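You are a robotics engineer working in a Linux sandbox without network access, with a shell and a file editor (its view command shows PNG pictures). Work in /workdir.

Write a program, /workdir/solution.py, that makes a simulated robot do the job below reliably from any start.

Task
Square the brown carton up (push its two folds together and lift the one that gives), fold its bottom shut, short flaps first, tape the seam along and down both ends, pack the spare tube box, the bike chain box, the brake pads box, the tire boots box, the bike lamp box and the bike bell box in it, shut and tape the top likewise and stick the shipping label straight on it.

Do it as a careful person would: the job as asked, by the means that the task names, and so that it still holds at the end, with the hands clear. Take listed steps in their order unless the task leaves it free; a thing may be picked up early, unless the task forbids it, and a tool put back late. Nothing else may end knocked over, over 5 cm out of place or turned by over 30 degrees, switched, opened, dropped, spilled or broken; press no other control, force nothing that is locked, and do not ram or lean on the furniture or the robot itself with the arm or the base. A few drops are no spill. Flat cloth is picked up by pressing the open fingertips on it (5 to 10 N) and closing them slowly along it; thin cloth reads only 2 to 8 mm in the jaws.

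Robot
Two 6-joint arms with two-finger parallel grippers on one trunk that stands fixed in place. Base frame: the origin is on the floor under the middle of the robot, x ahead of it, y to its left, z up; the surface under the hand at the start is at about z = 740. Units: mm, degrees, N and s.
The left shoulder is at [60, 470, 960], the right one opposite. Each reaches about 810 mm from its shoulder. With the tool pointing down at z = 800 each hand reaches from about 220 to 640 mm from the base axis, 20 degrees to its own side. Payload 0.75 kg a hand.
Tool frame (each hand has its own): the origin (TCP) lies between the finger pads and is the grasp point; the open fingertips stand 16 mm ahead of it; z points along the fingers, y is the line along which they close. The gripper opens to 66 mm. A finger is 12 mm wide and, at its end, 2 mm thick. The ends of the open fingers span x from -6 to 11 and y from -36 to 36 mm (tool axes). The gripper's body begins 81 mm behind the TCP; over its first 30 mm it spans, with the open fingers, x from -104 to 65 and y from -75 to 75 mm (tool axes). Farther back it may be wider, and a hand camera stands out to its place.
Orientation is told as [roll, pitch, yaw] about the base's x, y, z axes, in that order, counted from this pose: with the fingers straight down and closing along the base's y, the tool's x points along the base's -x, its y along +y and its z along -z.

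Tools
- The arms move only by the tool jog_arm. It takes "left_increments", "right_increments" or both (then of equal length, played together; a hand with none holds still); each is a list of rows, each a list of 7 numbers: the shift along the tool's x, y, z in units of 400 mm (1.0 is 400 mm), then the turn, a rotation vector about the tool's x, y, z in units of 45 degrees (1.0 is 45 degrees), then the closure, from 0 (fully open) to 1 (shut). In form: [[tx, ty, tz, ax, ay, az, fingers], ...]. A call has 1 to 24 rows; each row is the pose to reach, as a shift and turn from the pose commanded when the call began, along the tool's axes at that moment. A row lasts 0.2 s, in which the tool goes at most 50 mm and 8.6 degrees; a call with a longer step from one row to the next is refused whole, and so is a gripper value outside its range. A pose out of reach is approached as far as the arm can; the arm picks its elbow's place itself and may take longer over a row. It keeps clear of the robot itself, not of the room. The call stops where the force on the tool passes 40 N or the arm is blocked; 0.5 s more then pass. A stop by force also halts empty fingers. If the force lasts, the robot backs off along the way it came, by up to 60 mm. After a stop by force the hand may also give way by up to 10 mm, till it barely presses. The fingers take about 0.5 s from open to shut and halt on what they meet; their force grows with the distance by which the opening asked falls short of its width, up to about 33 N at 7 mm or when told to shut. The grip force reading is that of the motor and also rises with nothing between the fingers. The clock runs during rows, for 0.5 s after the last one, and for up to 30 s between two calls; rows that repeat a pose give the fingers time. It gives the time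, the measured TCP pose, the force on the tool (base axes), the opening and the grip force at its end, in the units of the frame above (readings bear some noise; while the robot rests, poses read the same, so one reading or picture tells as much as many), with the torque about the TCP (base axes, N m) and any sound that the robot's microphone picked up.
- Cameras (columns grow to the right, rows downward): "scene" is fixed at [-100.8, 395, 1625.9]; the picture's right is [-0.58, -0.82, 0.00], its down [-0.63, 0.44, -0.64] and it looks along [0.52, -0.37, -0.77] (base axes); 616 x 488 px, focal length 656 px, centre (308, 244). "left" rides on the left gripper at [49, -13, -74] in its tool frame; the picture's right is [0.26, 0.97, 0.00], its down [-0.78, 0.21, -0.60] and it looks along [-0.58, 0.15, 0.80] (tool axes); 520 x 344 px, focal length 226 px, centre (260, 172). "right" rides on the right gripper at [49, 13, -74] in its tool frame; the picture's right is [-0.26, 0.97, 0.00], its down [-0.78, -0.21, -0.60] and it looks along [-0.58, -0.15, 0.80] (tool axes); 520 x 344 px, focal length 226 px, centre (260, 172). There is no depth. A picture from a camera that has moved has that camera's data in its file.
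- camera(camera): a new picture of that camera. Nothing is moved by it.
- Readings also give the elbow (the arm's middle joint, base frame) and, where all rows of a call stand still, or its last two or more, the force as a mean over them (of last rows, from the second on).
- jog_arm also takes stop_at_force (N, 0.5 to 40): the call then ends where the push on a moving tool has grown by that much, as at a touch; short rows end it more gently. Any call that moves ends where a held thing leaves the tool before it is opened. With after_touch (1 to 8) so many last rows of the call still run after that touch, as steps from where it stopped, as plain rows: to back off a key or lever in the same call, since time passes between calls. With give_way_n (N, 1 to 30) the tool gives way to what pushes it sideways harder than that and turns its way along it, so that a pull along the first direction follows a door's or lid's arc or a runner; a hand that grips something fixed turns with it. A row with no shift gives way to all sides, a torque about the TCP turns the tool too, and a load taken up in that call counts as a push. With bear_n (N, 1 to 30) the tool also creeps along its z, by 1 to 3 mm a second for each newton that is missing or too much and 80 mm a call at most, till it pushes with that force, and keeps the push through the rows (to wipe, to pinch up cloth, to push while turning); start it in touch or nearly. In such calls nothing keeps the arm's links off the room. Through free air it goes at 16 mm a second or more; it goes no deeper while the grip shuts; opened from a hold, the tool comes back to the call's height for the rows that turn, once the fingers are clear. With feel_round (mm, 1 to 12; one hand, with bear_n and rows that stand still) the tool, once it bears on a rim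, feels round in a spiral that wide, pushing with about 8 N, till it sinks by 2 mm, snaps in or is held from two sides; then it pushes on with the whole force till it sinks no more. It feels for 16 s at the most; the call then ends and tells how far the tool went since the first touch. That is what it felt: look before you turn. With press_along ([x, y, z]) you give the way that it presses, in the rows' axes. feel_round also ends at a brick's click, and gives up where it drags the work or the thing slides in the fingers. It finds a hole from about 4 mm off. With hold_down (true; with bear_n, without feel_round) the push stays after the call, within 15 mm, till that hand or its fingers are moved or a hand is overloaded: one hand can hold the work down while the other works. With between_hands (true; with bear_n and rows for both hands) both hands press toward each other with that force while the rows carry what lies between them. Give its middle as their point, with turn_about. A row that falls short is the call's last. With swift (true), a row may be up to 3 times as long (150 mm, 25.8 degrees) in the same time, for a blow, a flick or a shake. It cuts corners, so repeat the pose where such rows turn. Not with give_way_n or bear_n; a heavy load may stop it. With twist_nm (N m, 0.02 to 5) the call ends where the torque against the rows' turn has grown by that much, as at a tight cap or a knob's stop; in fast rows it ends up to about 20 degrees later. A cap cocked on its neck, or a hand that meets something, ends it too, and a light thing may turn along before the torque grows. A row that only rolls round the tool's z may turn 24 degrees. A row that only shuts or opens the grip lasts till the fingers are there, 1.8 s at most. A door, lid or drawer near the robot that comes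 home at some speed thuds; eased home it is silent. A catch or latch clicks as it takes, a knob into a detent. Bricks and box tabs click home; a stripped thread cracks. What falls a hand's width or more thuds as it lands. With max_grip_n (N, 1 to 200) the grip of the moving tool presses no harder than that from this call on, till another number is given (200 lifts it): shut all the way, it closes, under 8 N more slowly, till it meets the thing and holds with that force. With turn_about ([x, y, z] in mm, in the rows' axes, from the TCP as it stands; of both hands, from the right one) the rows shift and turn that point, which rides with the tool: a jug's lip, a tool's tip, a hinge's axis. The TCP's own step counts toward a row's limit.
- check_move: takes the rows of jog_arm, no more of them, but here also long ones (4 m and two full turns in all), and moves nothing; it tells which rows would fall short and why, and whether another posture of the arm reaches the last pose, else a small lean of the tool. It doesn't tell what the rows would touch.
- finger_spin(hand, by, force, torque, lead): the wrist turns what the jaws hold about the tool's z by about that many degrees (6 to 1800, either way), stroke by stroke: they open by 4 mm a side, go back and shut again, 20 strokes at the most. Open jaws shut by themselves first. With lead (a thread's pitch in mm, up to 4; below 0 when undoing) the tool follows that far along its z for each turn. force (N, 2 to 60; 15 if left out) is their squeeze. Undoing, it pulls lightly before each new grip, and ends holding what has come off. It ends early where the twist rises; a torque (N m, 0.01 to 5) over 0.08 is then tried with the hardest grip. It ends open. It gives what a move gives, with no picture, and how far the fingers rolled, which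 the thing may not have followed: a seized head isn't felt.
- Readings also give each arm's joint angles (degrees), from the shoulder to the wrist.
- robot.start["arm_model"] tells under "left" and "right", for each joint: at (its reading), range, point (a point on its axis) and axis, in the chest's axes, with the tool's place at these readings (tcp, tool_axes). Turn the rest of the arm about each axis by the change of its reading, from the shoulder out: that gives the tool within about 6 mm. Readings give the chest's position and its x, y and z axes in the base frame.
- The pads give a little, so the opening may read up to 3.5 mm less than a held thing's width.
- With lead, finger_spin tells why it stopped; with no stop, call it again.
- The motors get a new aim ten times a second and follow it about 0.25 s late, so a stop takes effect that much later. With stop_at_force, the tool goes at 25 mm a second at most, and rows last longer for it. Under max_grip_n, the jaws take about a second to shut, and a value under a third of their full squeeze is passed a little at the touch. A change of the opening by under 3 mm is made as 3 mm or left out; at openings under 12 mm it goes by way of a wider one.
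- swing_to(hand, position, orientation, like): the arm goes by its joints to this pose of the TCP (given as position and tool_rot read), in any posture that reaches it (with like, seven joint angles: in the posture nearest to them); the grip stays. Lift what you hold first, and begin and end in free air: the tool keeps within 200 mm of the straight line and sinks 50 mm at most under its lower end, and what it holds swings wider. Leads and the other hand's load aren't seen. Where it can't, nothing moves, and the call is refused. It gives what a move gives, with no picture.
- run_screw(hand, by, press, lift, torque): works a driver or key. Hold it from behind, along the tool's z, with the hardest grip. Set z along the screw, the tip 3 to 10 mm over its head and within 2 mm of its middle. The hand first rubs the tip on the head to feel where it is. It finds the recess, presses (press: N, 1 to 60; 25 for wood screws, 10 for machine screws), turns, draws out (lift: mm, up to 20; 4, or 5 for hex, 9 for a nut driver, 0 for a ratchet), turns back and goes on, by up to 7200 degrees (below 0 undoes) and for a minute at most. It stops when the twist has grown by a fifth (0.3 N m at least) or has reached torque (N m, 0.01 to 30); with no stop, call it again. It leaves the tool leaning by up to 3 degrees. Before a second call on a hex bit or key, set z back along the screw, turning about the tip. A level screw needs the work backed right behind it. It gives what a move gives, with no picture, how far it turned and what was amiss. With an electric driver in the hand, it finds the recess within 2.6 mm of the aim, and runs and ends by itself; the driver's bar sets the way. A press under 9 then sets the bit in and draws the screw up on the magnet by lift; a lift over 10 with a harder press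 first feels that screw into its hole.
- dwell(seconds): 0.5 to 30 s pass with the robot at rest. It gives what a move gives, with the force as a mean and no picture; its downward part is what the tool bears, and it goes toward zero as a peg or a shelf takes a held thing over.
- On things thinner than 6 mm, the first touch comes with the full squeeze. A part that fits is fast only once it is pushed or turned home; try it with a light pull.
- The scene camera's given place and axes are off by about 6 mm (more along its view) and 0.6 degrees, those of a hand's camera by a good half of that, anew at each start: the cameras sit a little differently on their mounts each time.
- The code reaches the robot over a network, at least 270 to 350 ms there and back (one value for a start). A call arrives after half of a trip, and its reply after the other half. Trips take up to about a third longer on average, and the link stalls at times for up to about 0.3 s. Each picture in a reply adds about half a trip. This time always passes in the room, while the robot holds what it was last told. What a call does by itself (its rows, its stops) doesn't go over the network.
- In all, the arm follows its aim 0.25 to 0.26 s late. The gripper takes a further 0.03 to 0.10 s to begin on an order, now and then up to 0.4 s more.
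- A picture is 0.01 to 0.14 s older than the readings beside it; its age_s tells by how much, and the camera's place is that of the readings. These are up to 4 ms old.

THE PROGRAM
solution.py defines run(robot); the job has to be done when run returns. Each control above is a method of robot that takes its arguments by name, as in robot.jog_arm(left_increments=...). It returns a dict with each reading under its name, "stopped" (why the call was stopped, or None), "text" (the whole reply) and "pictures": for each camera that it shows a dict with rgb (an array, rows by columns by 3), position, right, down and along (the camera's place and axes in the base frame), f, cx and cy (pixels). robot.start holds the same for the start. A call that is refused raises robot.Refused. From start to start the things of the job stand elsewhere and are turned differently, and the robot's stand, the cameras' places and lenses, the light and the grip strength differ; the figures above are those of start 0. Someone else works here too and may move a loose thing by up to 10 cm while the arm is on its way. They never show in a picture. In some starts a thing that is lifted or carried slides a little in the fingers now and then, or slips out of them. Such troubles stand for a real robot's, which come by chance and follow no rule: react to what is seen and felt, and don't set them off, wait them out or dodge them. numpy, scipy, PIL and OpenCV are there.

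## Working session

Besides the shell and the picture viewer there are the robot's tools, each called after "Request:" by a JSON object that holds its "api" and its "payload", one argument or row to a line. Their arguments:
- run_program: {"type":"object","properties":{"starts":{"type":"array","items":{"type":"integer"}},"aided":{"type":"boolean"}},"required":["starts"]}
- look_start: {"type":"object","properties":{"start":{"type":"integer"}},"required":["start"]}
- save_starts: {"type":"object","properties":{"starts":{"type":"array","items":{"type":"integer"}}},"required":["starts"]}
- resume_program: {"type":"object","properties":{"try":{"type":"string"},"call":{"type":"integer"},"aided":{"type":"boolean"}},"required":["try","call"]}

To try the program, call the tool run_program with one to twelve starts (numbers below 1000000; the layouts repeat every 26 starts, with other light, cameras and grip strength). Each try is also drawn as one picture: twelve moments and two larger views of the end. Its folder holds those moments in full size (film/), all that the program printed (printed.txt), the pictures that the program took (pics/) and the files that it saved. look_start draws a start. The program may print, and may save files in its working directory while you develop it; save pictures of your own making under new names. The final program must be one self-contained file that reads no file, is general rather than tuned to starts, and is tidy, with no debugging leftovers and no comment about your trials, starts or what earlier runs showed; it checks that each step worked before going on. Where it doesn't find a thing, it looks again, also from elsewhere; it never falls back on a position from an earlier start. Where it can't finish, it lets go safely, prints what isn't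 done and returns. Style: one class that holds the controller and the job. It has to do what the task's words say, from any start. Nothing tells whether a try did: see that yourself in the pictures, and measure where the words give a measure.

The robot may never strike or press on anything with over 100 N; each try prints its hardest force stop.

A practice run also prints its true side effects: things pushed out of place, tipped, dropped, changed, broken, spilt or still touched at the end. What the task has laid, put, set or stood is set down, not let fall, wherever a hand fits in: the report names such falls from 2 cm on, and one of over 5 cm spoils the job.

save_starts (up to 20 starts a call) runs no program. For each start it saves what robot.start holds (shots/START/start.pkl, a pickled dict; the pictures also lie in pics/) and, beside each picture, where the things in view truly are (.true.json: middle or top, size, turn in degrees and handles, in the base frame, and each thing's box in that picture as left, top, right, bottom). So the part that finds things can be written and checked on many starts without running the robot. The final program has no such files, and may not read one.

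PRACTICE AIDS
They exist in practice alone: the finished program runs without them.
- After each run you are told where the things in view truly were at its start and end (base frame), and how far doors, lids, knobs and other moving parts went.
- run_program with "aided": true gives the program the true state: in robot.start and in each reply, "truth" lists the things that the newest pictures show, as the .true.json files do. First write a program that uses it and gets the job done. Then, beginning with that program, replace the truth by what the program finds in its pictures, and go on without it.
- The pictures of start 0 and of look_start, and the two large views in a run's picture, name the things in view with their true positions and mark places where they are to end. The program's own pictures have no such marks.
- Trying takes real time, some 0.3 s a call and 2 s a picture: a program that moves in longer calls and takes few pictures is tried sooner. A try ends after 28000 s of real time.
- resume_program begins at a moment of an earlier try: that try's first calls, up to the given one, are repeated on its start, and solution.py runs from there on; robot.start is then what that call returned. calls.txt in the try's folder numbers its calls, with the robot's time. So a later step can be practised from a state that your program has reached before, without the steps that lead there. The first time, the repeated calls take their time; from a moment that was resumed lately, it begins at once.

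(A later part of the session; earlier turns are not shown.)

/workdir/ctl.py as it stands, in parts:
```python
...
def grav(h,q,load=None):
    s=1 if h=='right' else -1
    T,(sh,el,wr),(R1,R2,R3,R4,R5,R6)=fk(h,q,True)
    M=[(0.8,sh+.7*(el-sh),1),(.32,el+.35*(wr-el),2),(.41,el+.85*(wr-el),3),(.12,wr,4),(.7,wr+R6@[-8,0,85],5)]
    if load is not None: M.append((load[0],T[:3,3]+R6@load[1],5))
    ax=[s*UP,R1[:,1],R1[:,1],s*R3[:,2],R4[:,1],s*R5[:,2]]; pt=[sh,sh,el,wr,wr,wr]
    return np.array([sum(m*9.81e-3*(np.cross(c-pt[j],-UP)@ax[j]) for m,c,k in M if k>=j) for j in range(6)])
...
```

```bash
mkdir -p /workdir/src; cd /workdir; cat > src/p0_head.py <<'E'
"""Erects a carton, tapes its bottom, packs six boxes, tapes its top and labels it.

Poses are 4 x 4 matrices in the base frame (mm), angles are in degrees. The carton's pose is that of the middle of
its upper rim, with y along the seam and z out of the opening.
"""
import functools
import itertools
import math
from types import SimpleNamespace

import cv2
import numpy as np
from numpy.linalg import inv, norm
from scipy.optimize import least_squares
from scipy.spatial.transform import Rotation

X, Y, Z = np.eye(3)
HANDS = ('left', 'right')
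SIDE = {'left': 1, 'right': -1}
DOWN = np.diag([-1.0, 1.0, -1.0])
TABLE = 740.0

# The arms: joint ranges, and how their joints sag, stick and yield (degrees per N m; degrees; degrees per N m).
RANGE = np.array([[-175, 175], [-104, 70], [2, 178], [-175, 175], [-105, 126], [-175, 175.0]])
SAG = np.array([0, 0.14, 0.12, 0.9, 0.55, 3])
PLAY = np.array([0.15, 0.72, 0.4, 0.25, 0.27, 0.25])
YIELD = np.array([0.87, 0.25, 0.2, 0.8, 0.3, 3])
TIP = np.array([4, 0, 16.0])

# The carton: half its outer width and length, the walls' height, the flaps' depth.
HALF_W, HALF_L, WALL, FLAP = 83.0, 118.0, 101.0, 80.0

# The tape gun as it lies on its side: x from the handle to the roller, y toward the tape's tail, z up.
ROLLER = np.array([141.5, -50.5, 0])
ROLLER_R = 12.0
GUN_Z = TABLE + 29

BOXES = {'spare tube box': (105, 50, 40), 'bike chain box': (100, 52, 24), 'brake pads box': (75, 45, 22),
         'tire boots box': (70, 40, 22), 'bike lamp box': (60, 45, 35), 'bike bell box': (55, 52, 38)}


# ---------------------------------------------------------------------------------------------------- geometry

def cos_sin(angle):
    return math.cos(math.radians(angle)), math.sin(math.radians(angle))


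def rx(angle):
    c, s = cos_sin(angle)
    return np.array([[1, 0, 0], [0, c, -s], [0, s, c]])


def ry(angle):
    c, s = cos_sin(angle)
    return np.array([[c, 0, s], [0, 1, 0], [-s, 0, c]])


def rz(angle):
    c, s = cos_sin(angle)
    return np.array([[c, -s, 0], [s, c, 0], [0, 0, 1]])


def rot(vector):
    return Rotation.from_rotvec(vector, degrees=True).as_matrix()


def rotvec(R):
    return Rotation.from_matrix(R).as_rotvec(degrees=True)


def wrap(angle, period=360):
    return (angle + period / 2) % period - period / 2


def unit(v):
    return np.asarray(v, float) / norm(v)


def cross(a, b):
    return np.array([a[1] * b[2] - a[2] * b[1], a[2] * b[0] - a[0] * b[2], a[0] * b[1] - a[1] * b[0]], float)


def axes(z, x):
    """The rotation with this z axis and its x axis as near to x as can be."""
    z = unit(z)
    y = unit(cross(z, x))
    return np.array([cross(y, z), y, z]).T


def pose(p, R=np.eye(3)):
    T = np.eye(4)
    T[:3, :3], T[:3, 3] = R, p
    return T


def place(T, points):
    return np.asarray(points, float) @ T[:3, :3].T + T[:3, 3]


def shift(T, by):
    return pose(T[:3, 3] + by, T[:3, :3])


def turn(T, R, about):
    return pose(about + R @ (T[:3, 3] - about), R @ T[:3, :3])


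def blend(A, B, u):
    R = A[:3, :3] @ rot(u * rotvec(A[:3, :3].T @ B[:3, :3]))
    return pose(A[:3, 3] + u * (B[:3, 3] - A[:3, 3]), R)


def yaw_of(T):
    return math.degrees(math.atan2(T[1, 0], T[0, 0]))


def block(T, centre, size):
    """An obstacle: a cuboid with this centre and size in the frame T."""
    return T @ pose(centre), np.array(size) / 2


def distance(points, blocks):
    """The least distance from any point to any block; below 0 inside one."""
    least = 999.0
    for T, half in blocks:
        d = np.abs((points - T[:3, 3]) @ T[:3, :3]) - half
        d = d[d.max(1) < least]
        if len(d):
            least = min(least, (norm(np.maximum(d, 0), axis=1) + np.minimum(d.max(1), 0)).min())
    return least


def shell(x, y, z, step=13):
    """Points all over a cuboid with these extents."""
    lines = [np.linspace(a, b, int((b - a) / step) + 2) for a, b in (x, y, z)]
    points = np.array(list(itertools.product(*lines)))
    return points[np.any([(points[:, i] == v[0]) | (points[:, i] == v[-1]) for i, v in enumerate(lines)], axis=0)]


# -------------------------------------------------------------------------------------------------------- arms

def chain(hand, q):
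    """The tool's pose, and a point on and the direction of each joint's axis."""
    s = -SIDE[hand]
    shoulder = np.array([60, -470 * s, 960.0])
    R1 = rz(s * q[0])
    R3 = R1 @ ry(q[1] + q[2])
    R4 = R3 @ rz(s * q[3])
    R6 = R4 @ ry(q[4]) @ rz(s * q[5])
    elbow = shoulder + R1 @ ry(q[1]) @ [59.6, 0, 300]
    wrist = elbow + 300 * R3[:, 2]
    return (pose(wrist + 199.7 * R6[:, 2], R6), np.array([shoulder, shoulder, elbow, wrist, wrist, wrist]),
            np.array([s * Z, R1[:, 1], R1[:, 1], s * R3[:, 2], R4[:, 1], s * R6[:, 2]]))


def forward(hand, q):
    return chain(hand, q)[0]


def inverse(hand, T):
    """Both postures of the wrist that reach T; none if it is too far."""
    s = -SIDE[hand]
    w = T[:3, 3] - 199.7 * T[:3, 2] - [60, -470 * s, 960]
    level, upper = math.hypot(w[0], w[1]), math.hypot(59.6, 300)
    reach = math.hypot(level, w[2])
    if not 60 < reach < upper + 299:
        return []
    deg = math.degrees
    crank, pan = deg(math.atan2(59.6, 300)), deg(math.atan2(w[1], w[0]))
    lift = deg(math.atan2(level, w[2]) - math.acos((upper ** 2 + reach ** 2 - 9e4) / (2 * upper * reach))) - crank
    bend = 180 - deg(math.acos((upper ** 2 + 9e4 - reach ** 2) / (600 * upper))) + crank
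    M = (rz(pan) @ ry(lift + bend)).T @ T[:3, :3]
    roll, spin = s * deg(math.atan2(M[1, 2], M[0, 2])), s * deg(math.atan2(M[2, 1], -M[2, 0]))
    pitch = deg(math.acos(min(1, max(-1, M[2, 2]))))
    return [np.array([s * pan, lift, bend, roll, pitch, spin]),
            np.array([s * pan, lift, bend, wrap(roll + 180), -pitch, wrap(spin + 180)])]


def trace(hand, path, q):
    """The joint angles along a path that is begun near q; None if it leaves the arm's reach."""
    angles = []
    for T in path:
        postures = [q + wrap(p - q) for p in inverse(hand, T)]
        if not postures:
            return None
        q = min(postures, key=lambda p: np.abs(p - q).sum())
        angles.append(q)
    return np.array(angles)


def spare_range(angles):
    return np.minimum(angles - RANGE[:, 0], RANGE[:, 1] - angles).min()


def ease(angles):
    """How many degrees a path keeps from the joints' ends, a stretched elbow and a straight wrist."""
    step = np.abs(np.diff(angles, axis=0)).max(initial=0)
    return min(spare_range(angles) - 5, angles[:, 2].min() - 20, np.abs(angles[:, 4]).min() - 6, 45 - step)


def torques(hand, q, forces):
    """The joints' torques (N m) from forces, each given with its point in the tool's frame."""
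    T, points, directions = chain(hand, q)
    return sum(((np.cross(place(T, at) - points, force) * directions).sum(1) for force, at in forces), np.zeros(6)) / 1e3


def own_weight(hand, q):
    T, points, directions = chain(hand, q)
    shoulder, _, elbow, wrist = points[:4]
    masses = ((0.8, shoulder + 0.7 * (elbow - shoulder), 1), (0.32, elbow + 0.35 * (wrist - elbow), 2),
              (0.41, elbow + 0.85 * (wrist - elbow), 3), (0.12, wrist, 4), (0.7, wrist + T[:3, :3] @ [-8, 0, 85], 5))
    return 9.81e-3 * sum(mass * (np.cross(centre - points, -Z) * directions).sum(1) * (np.arange(6) <= last)
                         for mass, centre, last in masses)


@functools.lru_cache(None)
def hand_shape(hand, gap, bare):
    """Points on a hand that is open by gap, without the last `bare` mm of its fingers."""
    camera = -13 * SIDE[hand]
    parts = [shell((-37, 30), (-75, 75), (-108, -81)), shell((43, 67), (camera - 12, camera + 12), (-97, -73)),
             shell((-125, -60), (-25, 25), (-145, -92)), shell((-35, 35), (-30, 30), (-200, -108), 24)]
    for z in np.arange(16 - bare, -82, -9):
        k = min(76, 16 - z) / 76
        parts.append([[x, s * y, z] for x in (-1 - 29 * k, 4 - 3 * k, 9 + 23 * k)
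                      for y in (gap / 2 + 6.6 * k, gap / 2 + 2 + 32 * k) for s in (1, -1)])
    return np.vstack(parts)


def arm_blocks(hand, q):
    """An arm as an obstacle for the other one."""
    T, points, _ = chain(hand, q)
    elbow, wrist = points[2:4]
    return [block(T, [0, 0, -32], [50, 90, 96]), block(T, [12, 0, -92], [110, 150, 36]),
            block(T, [-92, 0, -118], [66, 50, 54]), block(T, [0, 0, -165], [70, 64, 120]),
            block(pose((elbow + wrist) / 2, axes(wrist - elbow, Y + 0.01 * X)), [0, 0, 0], [60, 60, 300])]


def tip_at(point, R):
    return pose(point - R @ TIP, R)


def touching(point, normal, R, off=0):
    """Shut fingers, turned by R, that touch a face with this outward normal at point (or stand off it)."""
    across = np.abs(R.T @ normal)
    return tip_at(point + normal * (off + 5 * across[0] + 2 * across[1]), R)


def chisel(toward, tilt, flip):
    """Fingers that lean by tilt toward a level direction and close in that plane."""
    c, s = cos_sin(tilt)
    return axes(unit(toward) * s - Z * c, flip * cross(Z, toward))


def fork(toward, tilt, flip=1):
    """Fingers that lean likewise but close level; with flip 1 the camera is on their underside."""
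    c, s = cos_sin(tilt)
    return axes(unit(toward) * s - Z * c, flip * (-unit(toward) * c - Z * s))


# --------------------------------------------------------------------------------------------------- the carton

def flap_frame(carton, out, angle):
    """On the hinge of the flap on the side `out`: x along the flap, z out of its outer face. 90 is shut."""
    c, s = cos_sin(angle)
    hinge = out * (HALF_W - 1.5) if abs(out[0]) > 0.5 else out * (HALF_L - 1.5) - 3.5 * Z
    return carton @ pose(hinge, axes(out * c + Z * s, Z * c - out * s))


def flap_block(carton, out, angle):
    return block(flap_frame(carton, out, angle), [FLAP / 2, 0, 0], [FLAP, 232 if abs(out[0]) > 0.5 else 160, 3])


def wall_blocks(carton, depth):
    return [block(flap_frame(carton, out, 0), [-depth / 2, 0, 0], [depth, 236 if abs(out[0]) > 0.5 else 166, 3])
            for out in (X, -X, Y, -Y)]


def on_wall(carton, out, depth, swing, flip, off=0, along=0):
    """Shut fingers on the wall `out`, at a lean where they grip; swing turns the lean away from the carton's -z."""
    c, s = cos_sin(swing)
    lean = -Z * c + cross(out, Z) * s
    R = rot(47 * cross(lean, out)) @ axes(-out, flip * cross(out, lean))
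    half = HALF_W if abs(out[0]) > 0.5 else HALF_L
    return carton @ touching(out * half - Z * depth + cross(Z, out) * along, out, R, off)


# ------------------------------------------------------------------------------------------------- the tape gun

def gun_grip(lean, x, flip, skew=0):
    """The hand on the gun's handle, in the gun's frame."""
    c, s = cos_sin(lean)
    return pose([x, -16.5, -2], rz(skew) @ axes([s, 0, -c], flip * X))


def gun_pose(roller, travel, nod):
    """The gun with its roller at that point; nod below 0 leans its handle into the level direction of travel."""
    c, s = cos_sin(nod)
    R = axes(cross(Z, travel), -Z * c + travel * s)
    return pose(roller - R @ ROLLER, R)


def gun_blocks(gun):
    return [block(gun, [35.5, 10, -2], [104, 104, 54]), block(gun, [-88, -16.5, 0], [130, 22, 32]),
            block(gun, [120, -32, -2], [68, 62, 54])]


E
cat > src/p1_ctl.py <<'E'
class Packer:
    """The controller of both arms, their eyes, and the job."""

    def __init__(self, robot):
        self.robot = robot
        self.reading = robot.start
        self.sounds = []
        self.arms = {h: SimpleNamespace(offset=np.zeros(6), q=self.joints(h), sent=self.read_pose(h), play=np.zeros(6),
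                                        grip=0.0, push=np.zeros(3), contact=TIP, load=None, cargo=None)
                     for h in HANDS}
        self.things = {'table': [block(np.eye(4), [500, 0, TABLE - 50], [2000, 2000, 100])],
                       'platform': [block(np.eye(4), [0, 0, 735], [350, 1200, 200])]}
        self.carton = None

    # ---------------------------------------------------------------------------------------------- controller

    def call(self, name, **arguments):
        reply = getattr(self.robot, name)(**arguments)
        if 'left_position' in reply:
            self.reading = reply
        if reply.get('heard'):
            self.sounds.append(str(reply['heard']))
        return reply

    def wait(self, seconds):
        self.call('dwell', seconds=seconds)

    def joints(self, hand):
        return np.delete(self.reading[hand + '_joint angles'], 2)

    def read_pose(self, hand):
        R = Rotation.from_euler('xyz', self.reading[hand + '_tool_rot'], degrees=True).as_matrix()
        return pose(self.reading[hand + '_position'], R @ DOWN)

    def gap(self, hand):
        return self.reading[hand + '_finger_gap']

    def where(self, hand):
        """Where the tool truly is."""
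        return forward(hand, self.joints(hand) + self.arms[hand].offset)

    def aim(self, hand):
        """Where the tool is meant to be."""
        return forward(hand, self.arms[hand].q)

    def order(self, hand, q, play, push):
        """The joint angles to ask for, so that the soft arm comes to q and pushes with that force."""
        arm = self.arms[hand]
        forces = [(push, arm.contact)] + ([(9.81 * arm.load[0] * Z, arm.load[1])] if arm.load else [])
        return q - arm.offset - SAG * own_weight(hand, q) + PLAY * play + YIELD * torques(hand, q, forces)

    def go(self, paths=None, speed=30, rate=6, push=None, grip=None, rows=1, hold=0, **options):
        """Moves the hands together along their paths, at most speed mm and rate degrees a row.

        push gives the force that a hand is to reach on the way, grip its closure. A stop raises an error, unless
        stop_at_force asks for it; then the result is True.
        """
        paths = {h: list(p) if isinstance(p, list) else [p] for h, p in (paths or {}).items()}
        push, grip = push or {}, grip or {}
        for hand in (*push, *grip):
            paths.setdefault(hand, [self.aim(hand)])
        legs = max(map(len, paths.values()))
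        paths = {h: [self.aim(h)] + p + p[-1:] * (legs - len(p)) for h, p in paths.items()}
        poses = {h: [] for h in paths}
        for i in range(legs):
            ends = [p[i:i + 2] for p in paths.values()]
            n = max(rows, *(math.ceil(max(norm(B[:3, 3] - A[:3, 3]) / speed,
                                          norm(rotvec(A[:3, :3].T @ B[:3, :3])) / rate) - 1e-6) for A, B in ends))
            for hand, (A, B) in zip(paths, ends):
                poses[hand] += [blend(A, B, (k + 1) / n) for k in range(n)]
        steps = {h: self.steps(h, p, push.get(h), hold) for h, p in poses.items()}
        for hand, closure in grip.items():
            self.arms[hand].grip = closure
        while any(steps.values()):
            if self.send({h: s[:24] for h, s in steps.items()}, options):
                return True
            steps = {h: s[24:] for h, s in steps.items()}
        return False

    def steps(self, hand, poses, push, hold):
        arm = self.arms[hand]
        angles = trace(hand, poses, arm.q)
        if angles is None or spare_range(angles - arm.offset) < 0.5:
            raise RuntimeError(f'the {hand} arm cannot follow its path')
        change = 0 if push is None else push - arm.push
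        steps, last, play = [], arm.q, arm.play
        for i, q in enumerate(angles):
            last, play = q, np.clip(play + (q - last) / 0.25, -1, 1)
            force = arm.push + change * (i + 1) / len(angles)
            steps.append((forward(hand, self.order(hand, q, play, force)), q, play, force))
        return steps + steps[-1:] * hold

    def send(self, steps, options):
        increments = {}
        for hand, some in steps.items():
            arm = self.arms[hand]
            moves = [inv(arm.sent) @ step[0] for step in some]
            increments[hand + '_increments'] = [
                [*map(float, M[:3, 3] / 400), *map(float, rotvec(M[:3, :3]) / 45), float(arm.grip)] for M in moves]
        reply = self.call('jog_arm', **increments, **options)
        for hand, some in steps.items():
            arm = self.arms[hand]
            arm.sent, arm.q, arm.play, arm.push = some[-1]
        if reply['stopped'] or any('out of reach' in key for key in reply):
            for hand in steps:
                arm = self.arms[hand]
                arm.sent, arm.q, arm.push = self.read_pose(hand), self.joints(hand) + arm.offset, np.zeros(3)
            if 'stop_at_force' not in options:
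                raise RuntimeError(f"a move was cut short ({reply['stopped'] or 'out of reach'})")
        return bool(reply['stopped'])

    def swing(self, hand, q):
        """Goes straight in the joints to q, in parts short enough for the tool to keep near its line."""
        arm = self.arms[hand]
        first = arm.q
        parts = math.ceil(np.abs((q - first) * [1.5, 1.5, 1.5, 1, 1, 0.3]).max() / 70 + 1e-6)
        arm.play, arm.push = np.clip(arm.play + (q - first) / 0.25, -1, 1), np.zeros(3)
        for k in range(parts):
            goal = first + (q - first) * (k + 1) / parts
            asked = self.order(hand, goal, arm.play, arm.push)
            T = forward(hand, asked)
            angles = Rotation.from_matrix(T[:3, :3] @ DOWN).as_euler('xyz', degrees=True)
            reply = self.call('swing_to', hand=hand, position=T[:3, 3].tolist(), orientation=angles.tolist(),
                              like=np.insert(asked, 2, 0).tolist())
            arm.sent, arm.q = T, goal
            if reply['stopped']:
                arm.sent, arm.q = self.read_pose(hand), self.joints(hand) + arm.offset
                raise RuntimeError(f"a swing was cut short ({reply['stopped']})")

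    # ------------------------------------------------------------------------------------------------ planning

    def world(self, *without):
        return [b for name, blocks in self.things.items() if name not in without for b in blocks]

    def other_arm(self, hand):
        other = HANDS[hand == 'left']
        return arm_blocks(other, self.arms[other].q)

    def room(self, hand, q, blocks, gap=0, bare=0):
        """How far the hand, its cargo and the forearm keep from the blocks."""
        T, points, _ = chain(hand, q)
        shape, cargo = hand_shape(hand, gap, bare), self.arms[hand].cargo
        if cargo is not None:
            shape = np.vstack([shape, cargo])
        near = [b for b in blocks if distance(place(T, [[0, 0, -80]]), [b]) < 300]
        return min(distance(place(T, shape), near), distance(np.linspace(points[2], points[3], 8), blocks) - 32)

    def plan(self, hand, ways, blocks, gap=0, bare=25, here=False, enough=20, least=0):
        """Of the ways ({key: path}) the one with most ease and room: its key, path, first posture and score."""
        options = []
        for key, path in ways.items():
            for q in [self.arms[hand].q] if here else inverse(hand, path[0]):
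                angles = trace(hand, path, q)
                if angles is not None and ease(angles) > least:
                    far = np.abs(angles[0] - self.arms[hand].q).sum()
                    options.append((min(ease(angles), enough) + ease(angles) / 50 - far / 300, key, angles))
        best = None
        for bound, key, angles in sorted(options, key=lambda option: -option[0]):
            if best and bound < best.score:
                break
            score = bound
            for q in angles[::-1]:
                score = min(score, 2 * self.room(hand, q, blocks, gap, bare) + bound / 50)
                if score < (best.score if best else least - 3):
                    break
            else:
                best = SimpleNamespace(key=key, path=ways[key], q=angles[0], score=score)
        if not best:
            raise RuntimeError(f'the {hand} arm finds no free way')
        return best

    def travel(self, hand, q, extra=()):
        """Brings the arm through free air to the posture q, over the things where they are in the way."""
        arm = self.arms[hand]
        blocks, gap = self.world() + self.other_arm(hand) + list(extra), 10 * round(self.gap(hand) / 10)
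        ends = min(self.room(hand, p, blocks, gap) for p in (arm.q, q))

        def raised(p, by, out):
            return np.clip(p + [-out, -by, -by / 4, 0, 0, 0], RANGE[:, 0] + 8, RANGE[:, 1] - 8)

        @functools.lru_cache(None)
        def room_between(a, b):
            n = math.ceil(np.abs(np.subtract(b, a) * [2, 2, 2, 1, 1, 0.5]).max() / 8) + 2
            return min(self.room(hand, p, blocks, gap) for p in np.linspace(a, b, n))

        routes = [[]]
        for by, out in ((12, 0), (25, 0), (25, 20), (40, 0), (40, 30), (60, 30)):
            a, b = raised(arm.q, by, out), raised(q, by, out)
            routes += [[b], [a], [a, b], [a, np.r_[a[:3], b[3:]], b], [a, np.r_[b[:3], a[3:]], b]]
        for wanted in (min(25, ends - 2), min(10, ends - 6)):
            for route in routes:
                stops = [tuple(p) for p in (arm.q, *route, q)]
                if all(room_between(a, b) > wanted for a, b in zip(stops, stops[1:])):
                    for stop in stops[1:]:
                        self.swing(hand, np.array(stop))
                    return
        raise RuntimeError(f'the {hand} arm finds no way through the air')

    def park(self, *hands):
        """Takes the hands aside and out of the scene camera's view."""
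        for hand in hands or HANDS:
            self.travel(hand, np.array([5, -25, 95, 0, 75, 0.0]))

    def both(self, plans):
        """Brings both hands to the start of their plans; where one is in the other's way, it goes first."""
        for order in (HANDS, HANDS[::-1]):
            first, second = order
            if self.room(first, plans[first].q, self.other_arm(first)) > 30:
                break
        else:
            self.park(second)
        self.travel(first, plans[first].q)
        self.travel(second, plans[second].q)

E
cat > build.sh <<'E'
#!/bin/bash
cd /workdir; cat src/p0_head.py src/p1_ctl.py src/p2_see.py src/p3_job.py > job.py; python3 -m pyflakes job.py 2>/dev/null; python3 -c "import job"
E
chmod +x build.sh; touch src/p2_see.py src/p3_job.py; ./build.sh; python3 - <<'P'
import job,kin,ctl,numpy as np
q=np.array([20,-10,80,30,40,50.])
for h in job.HANDS:
    print(abs(job.forward(h,q)-kin.fk(h,q)).max(), job.inverse(h,job.forward(h,q))[0], job.own_weight(h,q)-ctl.grav(h,q), job.torques(h,q,[(np.array([1,2,3.]),job.TIP)])-ctl.torques(h,q,np.array([1,2,3.]),job.TIP), len(job.hand_shape(h,0,0)))
print(job.forward('left',np.array([5,-25,95,0,75,0.])))
P
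python3 -m pyflakes --version; python3 -m pycodestyle --version
```

```text
1.1102230246251565e-16 [ 20. -10.  80.  30.  40.  50.] [ 0.  0.  0. -0.  0.  0.] [ 0.  0.  0. -0.  0. -0.] 630
1.1102230246251565e-16 [ 20. -10.  80.  30.  40.  50.] [ 0.  0.  0. -0.  0.  0.] [ 0.  0.  0.  0.  0. -0.] 630
[[  -0.8    0.1    0.6  382.4]
 [   0.1    1.    -0.   441.8]
 [  -0.6    0.    -0.8 1196.1]
 [   0.     0.     0.     1. ]]
python3.13: No module named pyflakes
python3.13: No module named pycodestyle
```

```bash
cd /workdir; cat > s_tape.py <<'E'
from job import *
np.set_printoptions(precision=0,suppress=True,linewidth=200)
def track():
    P=[(-150,-35,-5),(-130,-35,-5),(-130,0,-5),(-118,12,-8),(-60,12,-15),(0,12,-25),(60,12,-38),(118,12,-50),(130,0,-50),(130,-40,-50),(130,-80,-50),(130,-80,-35),(135,-80,-20),(160,-60,-20)]
    return P
def score(S,H):
    path=[gun_pose(place(S,[0,y,z]),S[:3,1],n)@H for y,z,n in track()]
    best=(-99,None)
    for q in inverse('right',path[0]):
        A=trace('right',path,q)
        if A is not None and ease(A)>best[0]: best=(ease(A),A)
    return best
if __name__=='__main__':
  for flip,lean in ((-1,41),(1,37),(1,49),(1,15)):
    H=gun_grip(lean,-45,flip)
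    print('flip',flip,'lean',lean)
    for c in ((390,-20),(400,-80),(450,-80),(450,-20),(400,-130)):
        print(c,' '.join('%d:%d/%d'%(yaw,score(pose([*c,923],rz(yaw)),H)[0],score(pose([*c,850],rz(yaw)),H)[0]) for yaw in (0,15,30,45,60,75,90,105,120)))
E
python3 s_tape.py
```

```text
flip -1 lean 41
(390, -20) 0:-99/-99 15:-99/-99 30:-99/-99 45:-99/-99 60:-53/-67 75:-63/-79 90:-99/-99 105:-99/-99 120:-99/-99
(400, -80) 0:-99/-99 15:-99/-99 30:-99/-99 45:-59/-73 60:-61/-75 75:-69/-87 90:-77/-99 105:-99/-99 120:-99/-99
(450, -80) 0:-99/-99 15:-99/-99 30:-99/-99 45:-53/-67 60:-60/-73 75:-69/-89 90:-99/-99 105:-99/-99 120:-99/-99
(450, -20) 0:-99/-99 15:-99/-99 30:-99/-99 45:-99/-99 60:-51/-63 75:-99/-80 90:-99/-99 105:-99/-99 120:-99/-99
(400, -130) 0:-99/-99 15:-99/-99 30:-67/-75 45:-63/-79 60:-66/-82 75:-72/-93 90:-76/-19 105:-99/-99 120:-99/-99
flip 1 lean 37
(390, -20) 0:-99/-99 15:-99/-99 30:-99/-99 45:-99/5 60:11/-2 75:-5/-25 90:-99/-33 105:-99/-99 120:-99/-99
(400, -80) 0:-99/-99 15:-99/-99 30:-99/-99 45:15/-1 60:5/-18 75:-16/-34 90:-40/-48 105:-99/-99 120:-99/-99
(450, -80) 0:-99/-99 15:-99/-99 30:-99/-99 45:16/5 60:6/-11 75:-27/-21 90:-99/-99 105:-99/-99 120:-99/-99
(450, -20) 0:-99/-99 15:-99/-99 30:-99/-99 45:-99/5 60:13/-1 75:-99/-42 90:-99/-99 105:-99/-99 120:-99/-99
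(400, -130) 0:-99/-99 15:-99/-99 30:14/3 45:12/-6 60:2/-28 75:-23/-12 90:-51/-44 105:-99/-8 120:-99/-99
flip 1 lean 49
(390, -20) 0:-99/-99 15:-99/-99 30:-99/-99 45:-99/-99 60:22/18 75:9/7 90:-99/-99 105:-99/-99 120:-99/-99
(400, -80) 0:-99/-99 15:-99/-99 30:-99/-99 45:13/13 60:19/12 75:8/-2 90:-99/-31 105:-99/-99 120:-99/-99
(450, -80) 0:-99/-99 15:-99/-99 30:-99/-99 45:11/13 60:18/14 75:-99/-6 90:-99/-99 105:-99/-99 120:-99/-99
(450, -20) 0:-99/-99 15:-99/-99 30:-99/-99 45:-99/-99 60:7/18 75:-99/-99 90:-99/-99 105:-99/-99 120:-99/-99
(400, -130) 0:-99/-99 15:-99/-99 30:-99/-99 45:22/17 60:16/6 75:3/-12 90:-14/-15 105:-99/-99 120:-99/-99
flip 1 lean 15
(390, -20) 0:-99/-99 15:-99/-99 30:-99/-99 45:-2/-8 60:2/-18 75:-33/-13 90:-23/1 105:-99/-99 120:-99/-99
(400, -80) 0:-99/-99 15:-99/-99 30:1/10 45:0/-8 60:-38/-11 75:-38/-10 90:-15/1 105:-99/-99 120:-99/-99
(450, -80) 0:-99/-99 15:-99/-99 30:-14/7 45:-24/-8 60:-28/-10 75:-28/-3 90:-99/5 105:-99/-99 120:-99/-99
(450, -20) 0:-99/-99 15:-99/-99 30:-99/-99 45:0/-20 60:-29/-18 75:-30/-11 90:-99/-99 105:-99/-99 120:-99/-99
(400, -130) 0:-99/-99 15:8/2 30:-34/1 45:-27/-8 60:-34/-8 75:-32/-6 90:-4/2 105:-99/7 120:-99/-99
```

```bash
cd /workdir; cat > src/p3_job.py <<'E'
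    # ----------------------------------------------------------------------------------------- handling the carton

    def set_carton(self, carton, short=0, long=0, shut_below=None):
        """Notes the carton's pose and the angles of its upper flaps."""
        self.carton, self.short, self.long = carton, short, long
        if shut_below is not None:
            self.depth = WALL + (4 if shut_below else FLAP)
        self.things['walls'] = wall_blocks(carton, self.depth)
        self.things['short flaps'] = [flap_block(carton, out, short) for out in (Y, -Y)]
        self.things['long flaps'] = [flap_block(carton, out, long) for out in (X, -X)]

    def sides(self, axis):
        """Which of the carton's two sides along this axis each hand takes."""
        left = axis if (self.carton[:3, :3] @ axis)[1] > 0 else -axis
        return {'left': left, 'right': -left}

    def plan_carry(self, frames, axis, depth):
        plans, carton = {}, [b for name in CARTON for b in self.things[name]]
        for hand, out in self.sides(axis).items():
            ways = {}
            for swing, flip in itertools.product(range(-180, 180, 15), (1, -1)):
                stops = [(frames[0], 35), *((frame, 0) for frame in frames), (frames[-1], 35)]
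                grip = on_wall(frames[0], out, depth, swing, flip)
                if grip[2, 2] < 0.1 and distance(place(grip, hand_shape(hand, 0, 25)), carton) > 1:
                    ways[swing, flip] = [on_wall(frame, out, depth, swing, flip, off) for frame, off in stops]
            plans[hand] = self.plan(hand, ways, self.world(*CARTON))
        return plans

    def carry(self, frames, axis, force, depth=WALL / 2):
        """Squeezes the carton between the fingertips along one of its axes and takes it through the frames."""
        plans, sides = self.plan_carry(frames, axis, depth), self.sides(axis)

        def squeeze(frame, newtons):
            return {hand: -newtons * frame[:3, :3] @ out for hand, out in sides.items()}

        self.go(grip={hand: 1 for hand in HANDS})
        self.both(plans)
        self.go({hand: plan.path[1] for hand, plan in plans.items()}, speed=6)
        self.go(push=squeeze(frames[0], force), rows=3)
        self.go({hand: plan.path[2:-1] for hand, plan in plans.items()}, speed=12, rate=4,
                push=squeeze(frames[-1], force), hold=2)
        self.go(push=squeeze(frames[-1], 0), rows=3)
        self.go({hand: plan.path[-1] for hand, plan in plans.items()}, speed=10)
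        self.set_carton(frames[-1], self.short, self.long)

    def slide_to(self, x, y, yaw):
        """Slides the standing carton to a place on the table."""
        while True:
            now = self.carton
            left = wrap(yaw - yaw_of(now), 180)
            part = 1 / math.ceil(abs(left) / 55 + 1e-6)
            goal = turn(shift(now, part * np.array([x - now[0, 3], y - now[1, 3], 0])), np.eye(3), Z)
            goal = turn(goal, rz(part * left), goal[:3, 3])
            frames = [blend(now, goal, u) for u in np.linspace(0, 1, 6)]
            self.carry(frames, Y if abs(frames[2][1, 1]) > 0.7 else X, 4, 40)
            self.find_carton()
            if part == 1:
                return

    def tip_over(self, axis, sense, x, y):
        """Lifts the carton, gives it a quarter turn about one of its axes and sets it down."""
        now = self.carton
        middle = place(now, -WALL / 2 * Z)
        corners = shell((-HALF_W, HALF_W), (-HALF_L, HALF_L), (-self.depth, self.rise()), 300)
        about = now[:3, :3] @ self.sides(axis)['left'] * sense
        turned = [turn(now, rot(about * angle), middle) for angle in np.linspace(0, 90, 10)]
        sunk = [TABLE - place(frame, corners)[:, 2].min() for frame in turned]
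        over = np.array([x, y, middle[2]]) - middle
        frames = [now] + [shift(frame, over * i / 9 + Z * (max(sunk) + 12)) for i, frame in enumerate(turned)]
        self.carry(frames + [shift(turned[-1], over + Z * sunk[-1])], axis, 10)

    def rise(self):
        """How far the upper flaps stand over the rim."""
        return max(3, FLAP * cos_sin(min(self.short, self.long))[0])

    def square_up(self):
        """Pushes the folds together, lifts the right one, and bends the walls past square till they stay square."""
        flat = self.flat
        along = flat[:3, 1]

        def tips(opened, rocked=0, slid=0, tilts=(29, 26), off=0):
            c, s = cos_sin(opened)
            base = flat @ pose([0, -115 - slid, 3.4], rx(rocked))
            return {'left': tip_at(place(base, [0, 232 + off, -3.4]), chisel(-along, tilts[0], -1)),
                    'right': tip_at(place(base, [0, -160 * c - 2 - off, 160 * s + 0.5]), chisel(along, tilts[1], 1))}

        def move(force, *shape, speed=8):
            goal = tips(*shape)
            line = unit(place(goal['left'], TIP) - place(goal['right'], TIP))
            self.go(goal, speed, 3, push={'left': -force * line, 'right': force * line})

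        self.go(grip={hand: 1 for hand in HANDS})
        near = tips(2, off=8)
        last = tips(90, 0, 70, (47, 55))
        self.both({hand: self.plan(hand, {0: [shift(near[hand], 90 * Z), near[hand], last[hand]]}, [], least=-10)
                   for hand in HANDS})
        self.go({hand: shift(near[hand], 20 * Z) for hand in HANDS})
        self.go(near, 6)
        self.go(tips(2), 3)
        for force in (8, 13, 17):
            self.go(tips(2), push={'left': -force * along, 'right': force * along}, rows=3)
            self.go(tips(5), rows=3)
        self.go(tips(14), 4)
        move(8, 25)
        move(6, 45)
        for force, *shape in ((3, 60, 0, 15, (29, 33)), (3, 75, 0, 40, (34, 42)), (3, 85, 0, 70, (45, 48)),
                              (2, 92, 0, 80, (48, 50)), (2, 95, 8, 80, (52, 52)), (2, 100, 18, 70, (55, 55)),
                              (2, 110, 25, 70, (55, 55)), (2, 120, 32, 70, (55, 55)), (2, 130, 38, 70, (55, 55)),
                              (2, 140, 44, 70, (55, 55))):
            move(force, *shape)
        self.wait(30)
        for opened, rocked, tilt in ((125, 28, 55), (110, 13, 55), (100, 4, 51), (90, 0, 47), (75, 0, 47)):
            move(0, opened, rocked, 70, (tilt, 55))
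        self.go({'left': [shift(self.aim('left'), 12 * along), shift(self.aim('left'), 30 * along + 100 * Z)],
                 'right': shift(self.aim('right'), -25 * along + 40 * Z)}, 12)
        self.set_carton(flat @ pose([-WALL / 2, -70, HALF_W], axes(-X, Z)), 0, 0, shut_below=False)

    def plan_fold(self, axis, marks, hand):
        """marks: the flap's angle, the distance from the hinge and the hand's tilt, along the way."""
        out, ways = self.sides(axis)[hand], {}
        inward = -self.carton[:3, :3] @ out
        for side, flip in itertools.product((-32, -24, -16, 0, 16, 24, 32), (1, -1)):
            path = []
            for (angle, reach, tilt), off in [(marks[0], 45), (marks[0], 4)] + [(mark, 0) for mark in marks[1:]]:
                flap = flap_frame(self.carton, out, angle)
                R = rot(side * inward) @ chisel(inward, tilt, flip)
                path.append(touching(place(flap, [reach, 0, 1.5]), flap[:3, 2], R, off))
            ways[side, flip] = path
        return self.plan(hand, ways, self.world('short flaps', *(['long flaps'] if axis is X else [])))

    def fold(self, axis):
        """Folds a pair of flaps in and holds them; the short ones go far in, so that they stay under the long ones."""
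        if axis is Y:
            angles = [a for a in (0, 10, 20, 30, 45, 60, 75, 90, 105, 120, 135, 145, 155, 162) if a > self.short]
            marks = [(a, np.interp(a, [60, 120], [68, 38]), np.interp(a, [0, 90, 130, 160], [55, 30, 12, -8]))
                     for a in [self.short] + angles]
        else:
            angles = [a for a in (0, 10, 20, 30, 45, 60, 75, 90) if a > self.long]
            marks = [(a, np.interp(a, [50, 90], [68, 50]), np.interp(a, [0, 90], [58, 45])) for a in [self.long] + angles]
        plans, sides = {hand: self.plan_fold(axis, marks, hand) for hand in HANDS}, self.sides(axis)
        self.go(grip={hand: 1 for hand in HANDS})
        self.both(plans)
        self.go({hand: plan.path[1] for hand, plan in plans.items()}, 10)
        for i, (angle, reach, _) in enumerate(marks[1:], 2):
            force = 1000 * np.interp(angle, [0, 10, 30, 60], [0.1, 0.25, 0.25, 0.2]) / reach
            self.go({hand: plan.path[i] for hand, plan in plans.items()}, 6,
                    push={hand: -force * flap_frame(self.carton, out, angle)[:3, 2] for hand, out in sides.items()})
        self.wait(30)
        back = [i for i, mark in enumerate(marks, 1) if mark[0] >= (75 if axis is Y else 45)][-2::-1]
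        self.go({hand: [plan.path[i] for i in back] for hand, plan in plans.items()}, 8,
                push={hand: np.zeros(3) for hand in HANDS})
        self.go({hand: self.aim(hand) @ pose([0, 0, -70]) for hand in HANDS}, 15)
        self.set_carton(self.carton, 100, 50 if axis is X else self.long)

E
sed -i "s/^HALF_W, HALF_L, WALL, FLAP = .*/&\nCARTON = ('walls', 'short flaps', 'long flaps')/" src/p0_head.py
cat > devjob.py <<'E'
import pickle, os, sys, time, traceback
import job
from job import *
np.set_printoptions(precision=1, suppress=True, linewidth=200)
OFFS={21:{'left':[-1.15,-0.16,-0.11,2.59,1.3,3.33],'right':[-1.53,-0.29,0.52,3.99,-0.42,-3.84]},
      22:{'left':[-0.62,0.06,-0.26,-1.25,2.87,-0.75],'right':[-0.26,-0.12,-0.01,-0.72,1.18,2.84]},
      23:{'left':[-0.28,-0.19,0.19,-0.29,0.67,-1.9],'right':[-0.75,0.1,0.14,3.22,-0.68,5.45]}}
I4=np.eye(4)
def W21():
    W={'board':[block(I4,[740,20,850],[70,340,230])],'feeder':[block(I4,[505,-500,778],[140,120,76])],'gun':gun_blocks(pose([439,-351,769],rz(10)))}
    for n,(x,y) in zip(BOXES,((535,345),(525,240),(410,350),(405,245),(305,345),(305,240))):
        W[n]=[block(I4,[x,y,740+BOXES[n][2]/2],BOXES[n])]
    return W
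SKIP=('robot','reading','logf','truth','n','verbose')
class Dev(Packer):
    def __init__(s,robot,state=None):
        s.logf=open('log.txt','a'); s.n=0; s.truth={}; s.verbose=1
        if 'left_position' not in robot.start: robot.start=robot.dwell(seconds=.5); s.n=1
        super().__init__(robot); s.note(robot.start)
        if state:
            st=pickle.load(open('/workdir/runs/'+state+'.pkl','rb')); s.n+=st.pop('calls'); s.__dict__.update(st); s.log('resumed',state)
    def known(s,st=21):
        for h in HANDS: s.arms[h].offset=np.array(OFFS[st][h]); s.arms[h].q=s.joints(h)+s.arms[h].offset
        s.things.update(W21()); s.flat=pose([405,35,740]); s.gun=s.gun_home=pose([439,-351,769],rz(10))
    def log(s,*a): print(*a,file=s.logf,flush=True)
    def save(s,name):
        pickle.dump(dict({k:v for k,v in s.__dict__.items() if k not in SKIP},calls=s.n),open(name+'.pkl','wb')); s.log('SAVED',name,'call',s.n)
    def note(s,r):
        for t in r.get('truth',[]): s.truth[t['name']]=t
    def call(s,name,**k):
        r=super().call(name,**k); s.n+=1; s.note(r)
        if name=='camera':
            cam=k['camera']; pickle.dump(dict(pic=r['pictures'][cam],r={k:v for k,v in s.reading.items() if k not in('pictures','truth')},truth=r.get('truth'),cam=cam,tag=getattr(s,'tag','')),open('shot_%03d_%s.pkl'%(s.n,cam),'wb'))
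        return r
    def status(s,h):
        A,C=s.where(h),s.aim(h); f=lambda v:' '.join('%d'%round(x) for x in v)
        return '%s[%s]e[%s]F[%s]'%(h[0],f(place(A,TIP)),f(A[:3,3]-C[:3,3]),f(s.reading[h+'_wrist_force']))+('g%.0f'%s.gap(h) if 1<s.gap(h)<64 else '')
    def send(s,steps,options):
        k=len(s.sounds)
        try: return super().send(steps,options)
        finally:
            if s.verbose: s.log('#%d'%s.n,*[s.status(h) for h in steps],*s.sounds[k:])
    def plan(s,hand,*a,**k):
        p=super().plan(hand,*a,**k); s.log('  plan',hand[0],p.key,'%.0f'%p.score,p.q.astype(int)); return p
    def angles(s):
        return ' '.join('%s=%d'%(''.join(w[0] if w!='back' else 'k' for w in n.split()[2:]),t['now']) for n,t in sorted(s.truth.items()) if 'now' in t)
    def see(s,tag='',cam='scene',*what):
        s.truth={}; s.tag=tag; s.call('camera',camera=cam); s.tag=''
        c=s.true_carton()
        s.log('  see',s.n,tag,s.angles(),'' if c is None else (c[0].round().astype(int).tolist(),round(c[1])),*[(n,s.truth[n]['centre'],s.truth[n]['yaw'],s.truth[n]['tilt']) for n in s.truth if any(w in n for w in what)])
    def true_carton(s):
        g=lambda n:np.array(s.truth['brown carton'+n]['centre']) if 'brown carton'+n in s.truth else None
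        f,k,l,r=g(''),g(' back wall'),g(' left wall'),g(' right wall')
        if l is not None and r is not None: c=(l+r)/2; d=l-r
        elif f is not None and k is not None: c=(f+k)/2; d=cross(Z,k-f)
        else: return None
        return c,wrap(math.degrees(math.atan2(-d[0],d[1])),180)
    def find_carton(s):
        s.see('find')
        if s.true_carton() is None: s.park(); s.see('find')
        c,yaw=s.true_carton(); S=s.carton; m=place(S,-WALL/2*Z)
        T=turn(S,rz(wrap(yaw-math.degrees(math.atan2(-S[0,1],S[1,1])),180)) if abs(S[2,1])<.5 else np.eye(3),m)
        s.log('   off by',(c-m).round()); s.set_carton(shift(T,(c-m)*[1,1,0]),s.short,s.long)
class Mock(Dev):
    def __init__(s):
        class R: start=pickle.load(open('/workdir/shots/21/start.pkl','rb'))
        s.logf=sys.stdout; s.n=0; s.truth={}; s.verbose=0; Packer.__init__(s,R); s.known()
    def call(s,name,**k): s.n+=1; return {'stopped':None}
    def where(s,h): return s.aim(h)
    def gap(s,h): return 66*(1-s.arms[h].grip)
    def see(s,*a): pass
    def save(s,n): s.log('--',n,s.n)
    def find_carton(s): pass
E
./build.sh; cat > s_mock.py <<'E'
from devjob import *
d=Mock(); t=time.time()
d.square_up(); d.save('sq'); d.tip_over(Y,1,395,-36); d.save('up'); print(d.carton.round(1),time.time()-t)
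for c in ((395,-36),(400,-90),(440,-90)):
  for yaw in (0,20,35,50,65):
    d.set_carton(pose([*c,921.5],rz(yaw)),0,0); d.park(); print(c,yaw); d.log=lambda *a:print(*a[1:4],end='; ')
    for ax in (Y,X):
        try: d.fold(ax)
        except RuntimeError as e: print(e,end='; ')
    print()
print(time.time()-t)
E
python3 s_mock.py
```

```text
  plan l 0 11 [ 30  23 106  39  41   2]
  plan r 0 18 [ 19  16 114  35  45  -4]
-- sq 33
  plan l (-75, 1) -0 [ 33  24 116  85  27 -48]
  plan r (45, 1) 6 [  30   22  138  -29  -41 -134]
-- up 44
[[  1.   0.  -0. 395.]
 [  0.   1.   0. -36.]
 [  0.   0.   1. 921.]
 [  0.   0.   0.   1.]] 0.3587069511413574
(395, -36) 0
l (0, -1) 5; r (16, 1) 5; l (-24, 1) 20; the right arm finds no free way; 
(395, -36) 20
l (-16, -1) 5; r (16, 1) 5; the left arm finds no free way; 
(395, -36) 35
l (16, 1) 5; r (0, 1) 5; the left arm finds no free way; 
(395, -36) 50
l (16, 1) 5; r (-32, 1) -3; l (32, -1) 20; r (-32, 1) 19; 
(395, -36) 65
l (16, 1) 5; the right arm finds no free way; l (24, -1) 20; r (24, 1) 20; 
(400, -90) 0
l (16, -1) -2; r (16, 1) 5; l (-32, 1) 20; the right arm finds no free way; 
(400, -90) 20
l (0, -1) 4; r (16, 1) 5; the left arm finds no free way; 
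(400, -90) 35
l (-16, -1) 2; r (0, 1) 5; the left arm finds no free way; 
(400, -90) 50
l (-16, 1) -2; r (-32, 1) -3; l (32, 1) 15; r (32, -1) 19; 
(400, -90) 65
l (-16, 1) -2; the right arm finds no free way; l (32, -1) 20; r (24, 1) 20; 
(440, -90) 0
l (16, -1) -2; r (16, 1) 5; l (-32, 1) 20; the right arm finds no free way; 
(440, -90) 20
the left arm finds no free way; the left arm finds no free way; 
(440, -90) 35
the left arm finds no free way; the left arm finds no free way; 
(440, -90) 50
the left arm finds no free way; the left arm finds no free way; 
(440, -90) 65
l (-16, 1) -3; the right arm finds no free way; l (32, -1) 20; r (24, 1) 20; 
3.7573111057281494
```

```bash
cd /workdir; python3 - <<'P'
import re
s=open('src/p3_job.py').read()
s=s.replace("""        return self.plan(hand, ways, self.world('short flaps', *(['long flaps'] if axis is X else [])))""","""        return self.plan(hand, ways, self.world('walls', 'short flaps', *(['long flaps'] if axis is X else [])))""")
s+='''    # -------------------------------------------------------------------------------------------------- taping

    def take_gun(self):
        """Grips the gun's handle close to the roll and lifts it."""
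        arm, gun, ways = self.arms['right'], self.gun, {}
        for lean, skew in itertools.product((8, 15, 22), (0, -5, 5, -10, 10, -15, 15)):
            T = gun @ gun_grip(lean, GRIP_X, 1, skew)
            ways[lean, skew] = [shift(T, 110 * Z), shift(T, 50 * Z), T]
        plan = self.plan('right', ways, self.world('gun', 'table'), gap=50, enough=6)
        self.go(grip={'right': 0.2})
        self.travel('right', plan.q)
        self.go({'right': plan.path[1:]}, 12)
        self.go(grip={'right': 1}, hold=5)
        self.held = inv(gun_grip(plan.key[0], GRIP_X, 1))
        arm.load = (0.3, place(self.held, [10, 0, 0]))
        del self.things['gun']
        self.go({'right': plan.path[0]}, 10)

'''
open('src/p3_job.py','w').write(s)
s=open('src/p0_head.py').read()
s=s.replace("GUN_Z = TABLE + 29\n","GUN_Z = TABLE + 29\nGRIP_X = -45.0\n")
open('src/p0_head.py','w').write(s)
P
./build.sh; cat > x.py <<'E'
from devjob import *
def run(robot):
    d=Dev(robot); d.known(); d.verbose=0
    d.square_up(); d.find_carton(); d.save('sq')
    d.tip_over(Y,1,395,-36); d.find_carton(); d.save('up')
    d.fold(Y); d.find_carton(); d.save('short')
    d.slide_to(400,-90,53); d.save('slid')
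    d.fold(X); d.find_carton(); d.save('long'); d.verbose=1
    d.park('right'); d.take_gun(); d.see('gun','scene','gun'); d.see('gun','right','gun')
    d.go({'right':shift(d.aim('right'),120*Z)},12); d.see('gun','scene','gun'); d.see('gun','right','gun'); d.save('gun')
E
cat > solution.py <<'E'
import sys; sys.path.insert(0,'/workdir')
import warnings; warnings.simplefilter("ignore")
from x import run
E
cat > mock.py <<'E'
import x,devjob
class M(devjob.Mock):
    def __init__(s,robot,state=None):
        super().__init__()
        if state: st=devjob.pickle.load(open('/workdir/runs/'+state+'.pkl','rb')); st.pop('calls'); s.__dict__.update(st)
    def known(s,st=21):
        if 'board' not in s.things: super().known(st)
x.Dev=M; x.run(None)
E
python3 mock.py
```

```text
  plan l 0 11 [ 30  23 106  39  41   2]
  plan r 0 18 [ 19  16 114  35  45  -4]
-- sq 33
  plan l (-75, 1) -0 [ 33  24 116  85  27 -48]
  plan r (45, 1) 6 [  30   22  138  -29  -41 -134]
-- up 44
  plan l (0, -1) 6 [ 25   9 107  64  54 -10]
  plan r (16, 1) 9 [ 14  11 106  60  72  -2]
-- short 69
  plan l (-45, 1) 16 [24 40 81 57 83 21]
  plan r (-75, -1) 16 [ 35  20 146  -8 -66  12]
-- slid 82
  plan l (32, 1) 19 [ 29  44  54  64  76 140]
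  plan r (32, -1) 20 [ 25 -15 141 -89 -39  11]
-- long 104
  plan r (8, -15) 5 [  17    4  121   -4   45 -154]
#107 r[388 -441 1181]e[0 0 0]F[-1 -1 0]g53
#109 r[404 -376 752]e[0 0 0]F[-1 -1 0]g53
#110 r[404 -376 752]e[0 0 0]F[-1 -1 0]
#111 r[404 -376 862]e[0 0 0]F[-1 -1 0]
#112 r[404 -376 982]e[0 0 0]F[-1 -1 0]
-- gun 112
```

```bash
cd /workdir; python3 - <<'P'
s=open('devjob.py').read()
s=s.replace("""    def plan(s,hand,*a,**k):
        p=super().plan(hand,*a,**k); s.log('  plan',hand[0],p.key,'%.0f'%p.score,p.q.astype(int)); return p""","""    def plan(s,hand,ways,blocks,gap=0,bare=25,**k):
        p=super().plan(hand,ways,blocks,gap,bare,**k); A=trace(hand,p.path,p.q)
        named={n:[b for b in B if any(b is c for c in blocks)] for n,B in s.things.items()}
        worst=min([(round(s.room(hand,q,B,gap,bare)),n,i) for n,B in named.items() if B for i,q in enumerate(A)]+[(99,)])
        s.log('  plan',hand[0],p.key,'%.0f ease %.0f'%(p.score,ease(A)),*worst,p.q.astype(int)); return p""")
open('devjob.py','w').write(s)
P
python3 mock.py | grep plan
```

```text
  plan l 0 11 ease 11 99 [ 30  23 106  39  41   2]
  plan r 0 18 ease 19 99 [ 19  16 114  35  45  -4]
  plan l (-75, 1) -0 ease 6 0 bike chain box 13 [ 33  24 116  85  27 -48]
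  plan r (45, 1) 6 ease 7 36 table 0 [  30   22  138  -29  -41 -134]
  plan l (0, -1) 6 ease 20 3 long flaps 11 [ 25   9 107  64  54 -10]
  plan r (16, 1) 9 ease 23 5 long flaps 8 [ 14  11 106  60  72  -2]
  plan l (-45, 1) 16 ease 16 44 platform 7 [24 40 81 57 83 21]
  plan r (-75, -1) 16 ease 17 44 gun 7 [ 35  20 146  -8 -66  12]
  plan l (32, 1) 19 ease 20 99 [ 29  44  54  64  76 140]
  plan r (32, -1) 20 ease 29 99 [ 25 -15 141 -89 -39  11]
  plan r (8, -15) 5 ease 15 23 feeder 2 [  17    4  121   -4   45 -154]
```

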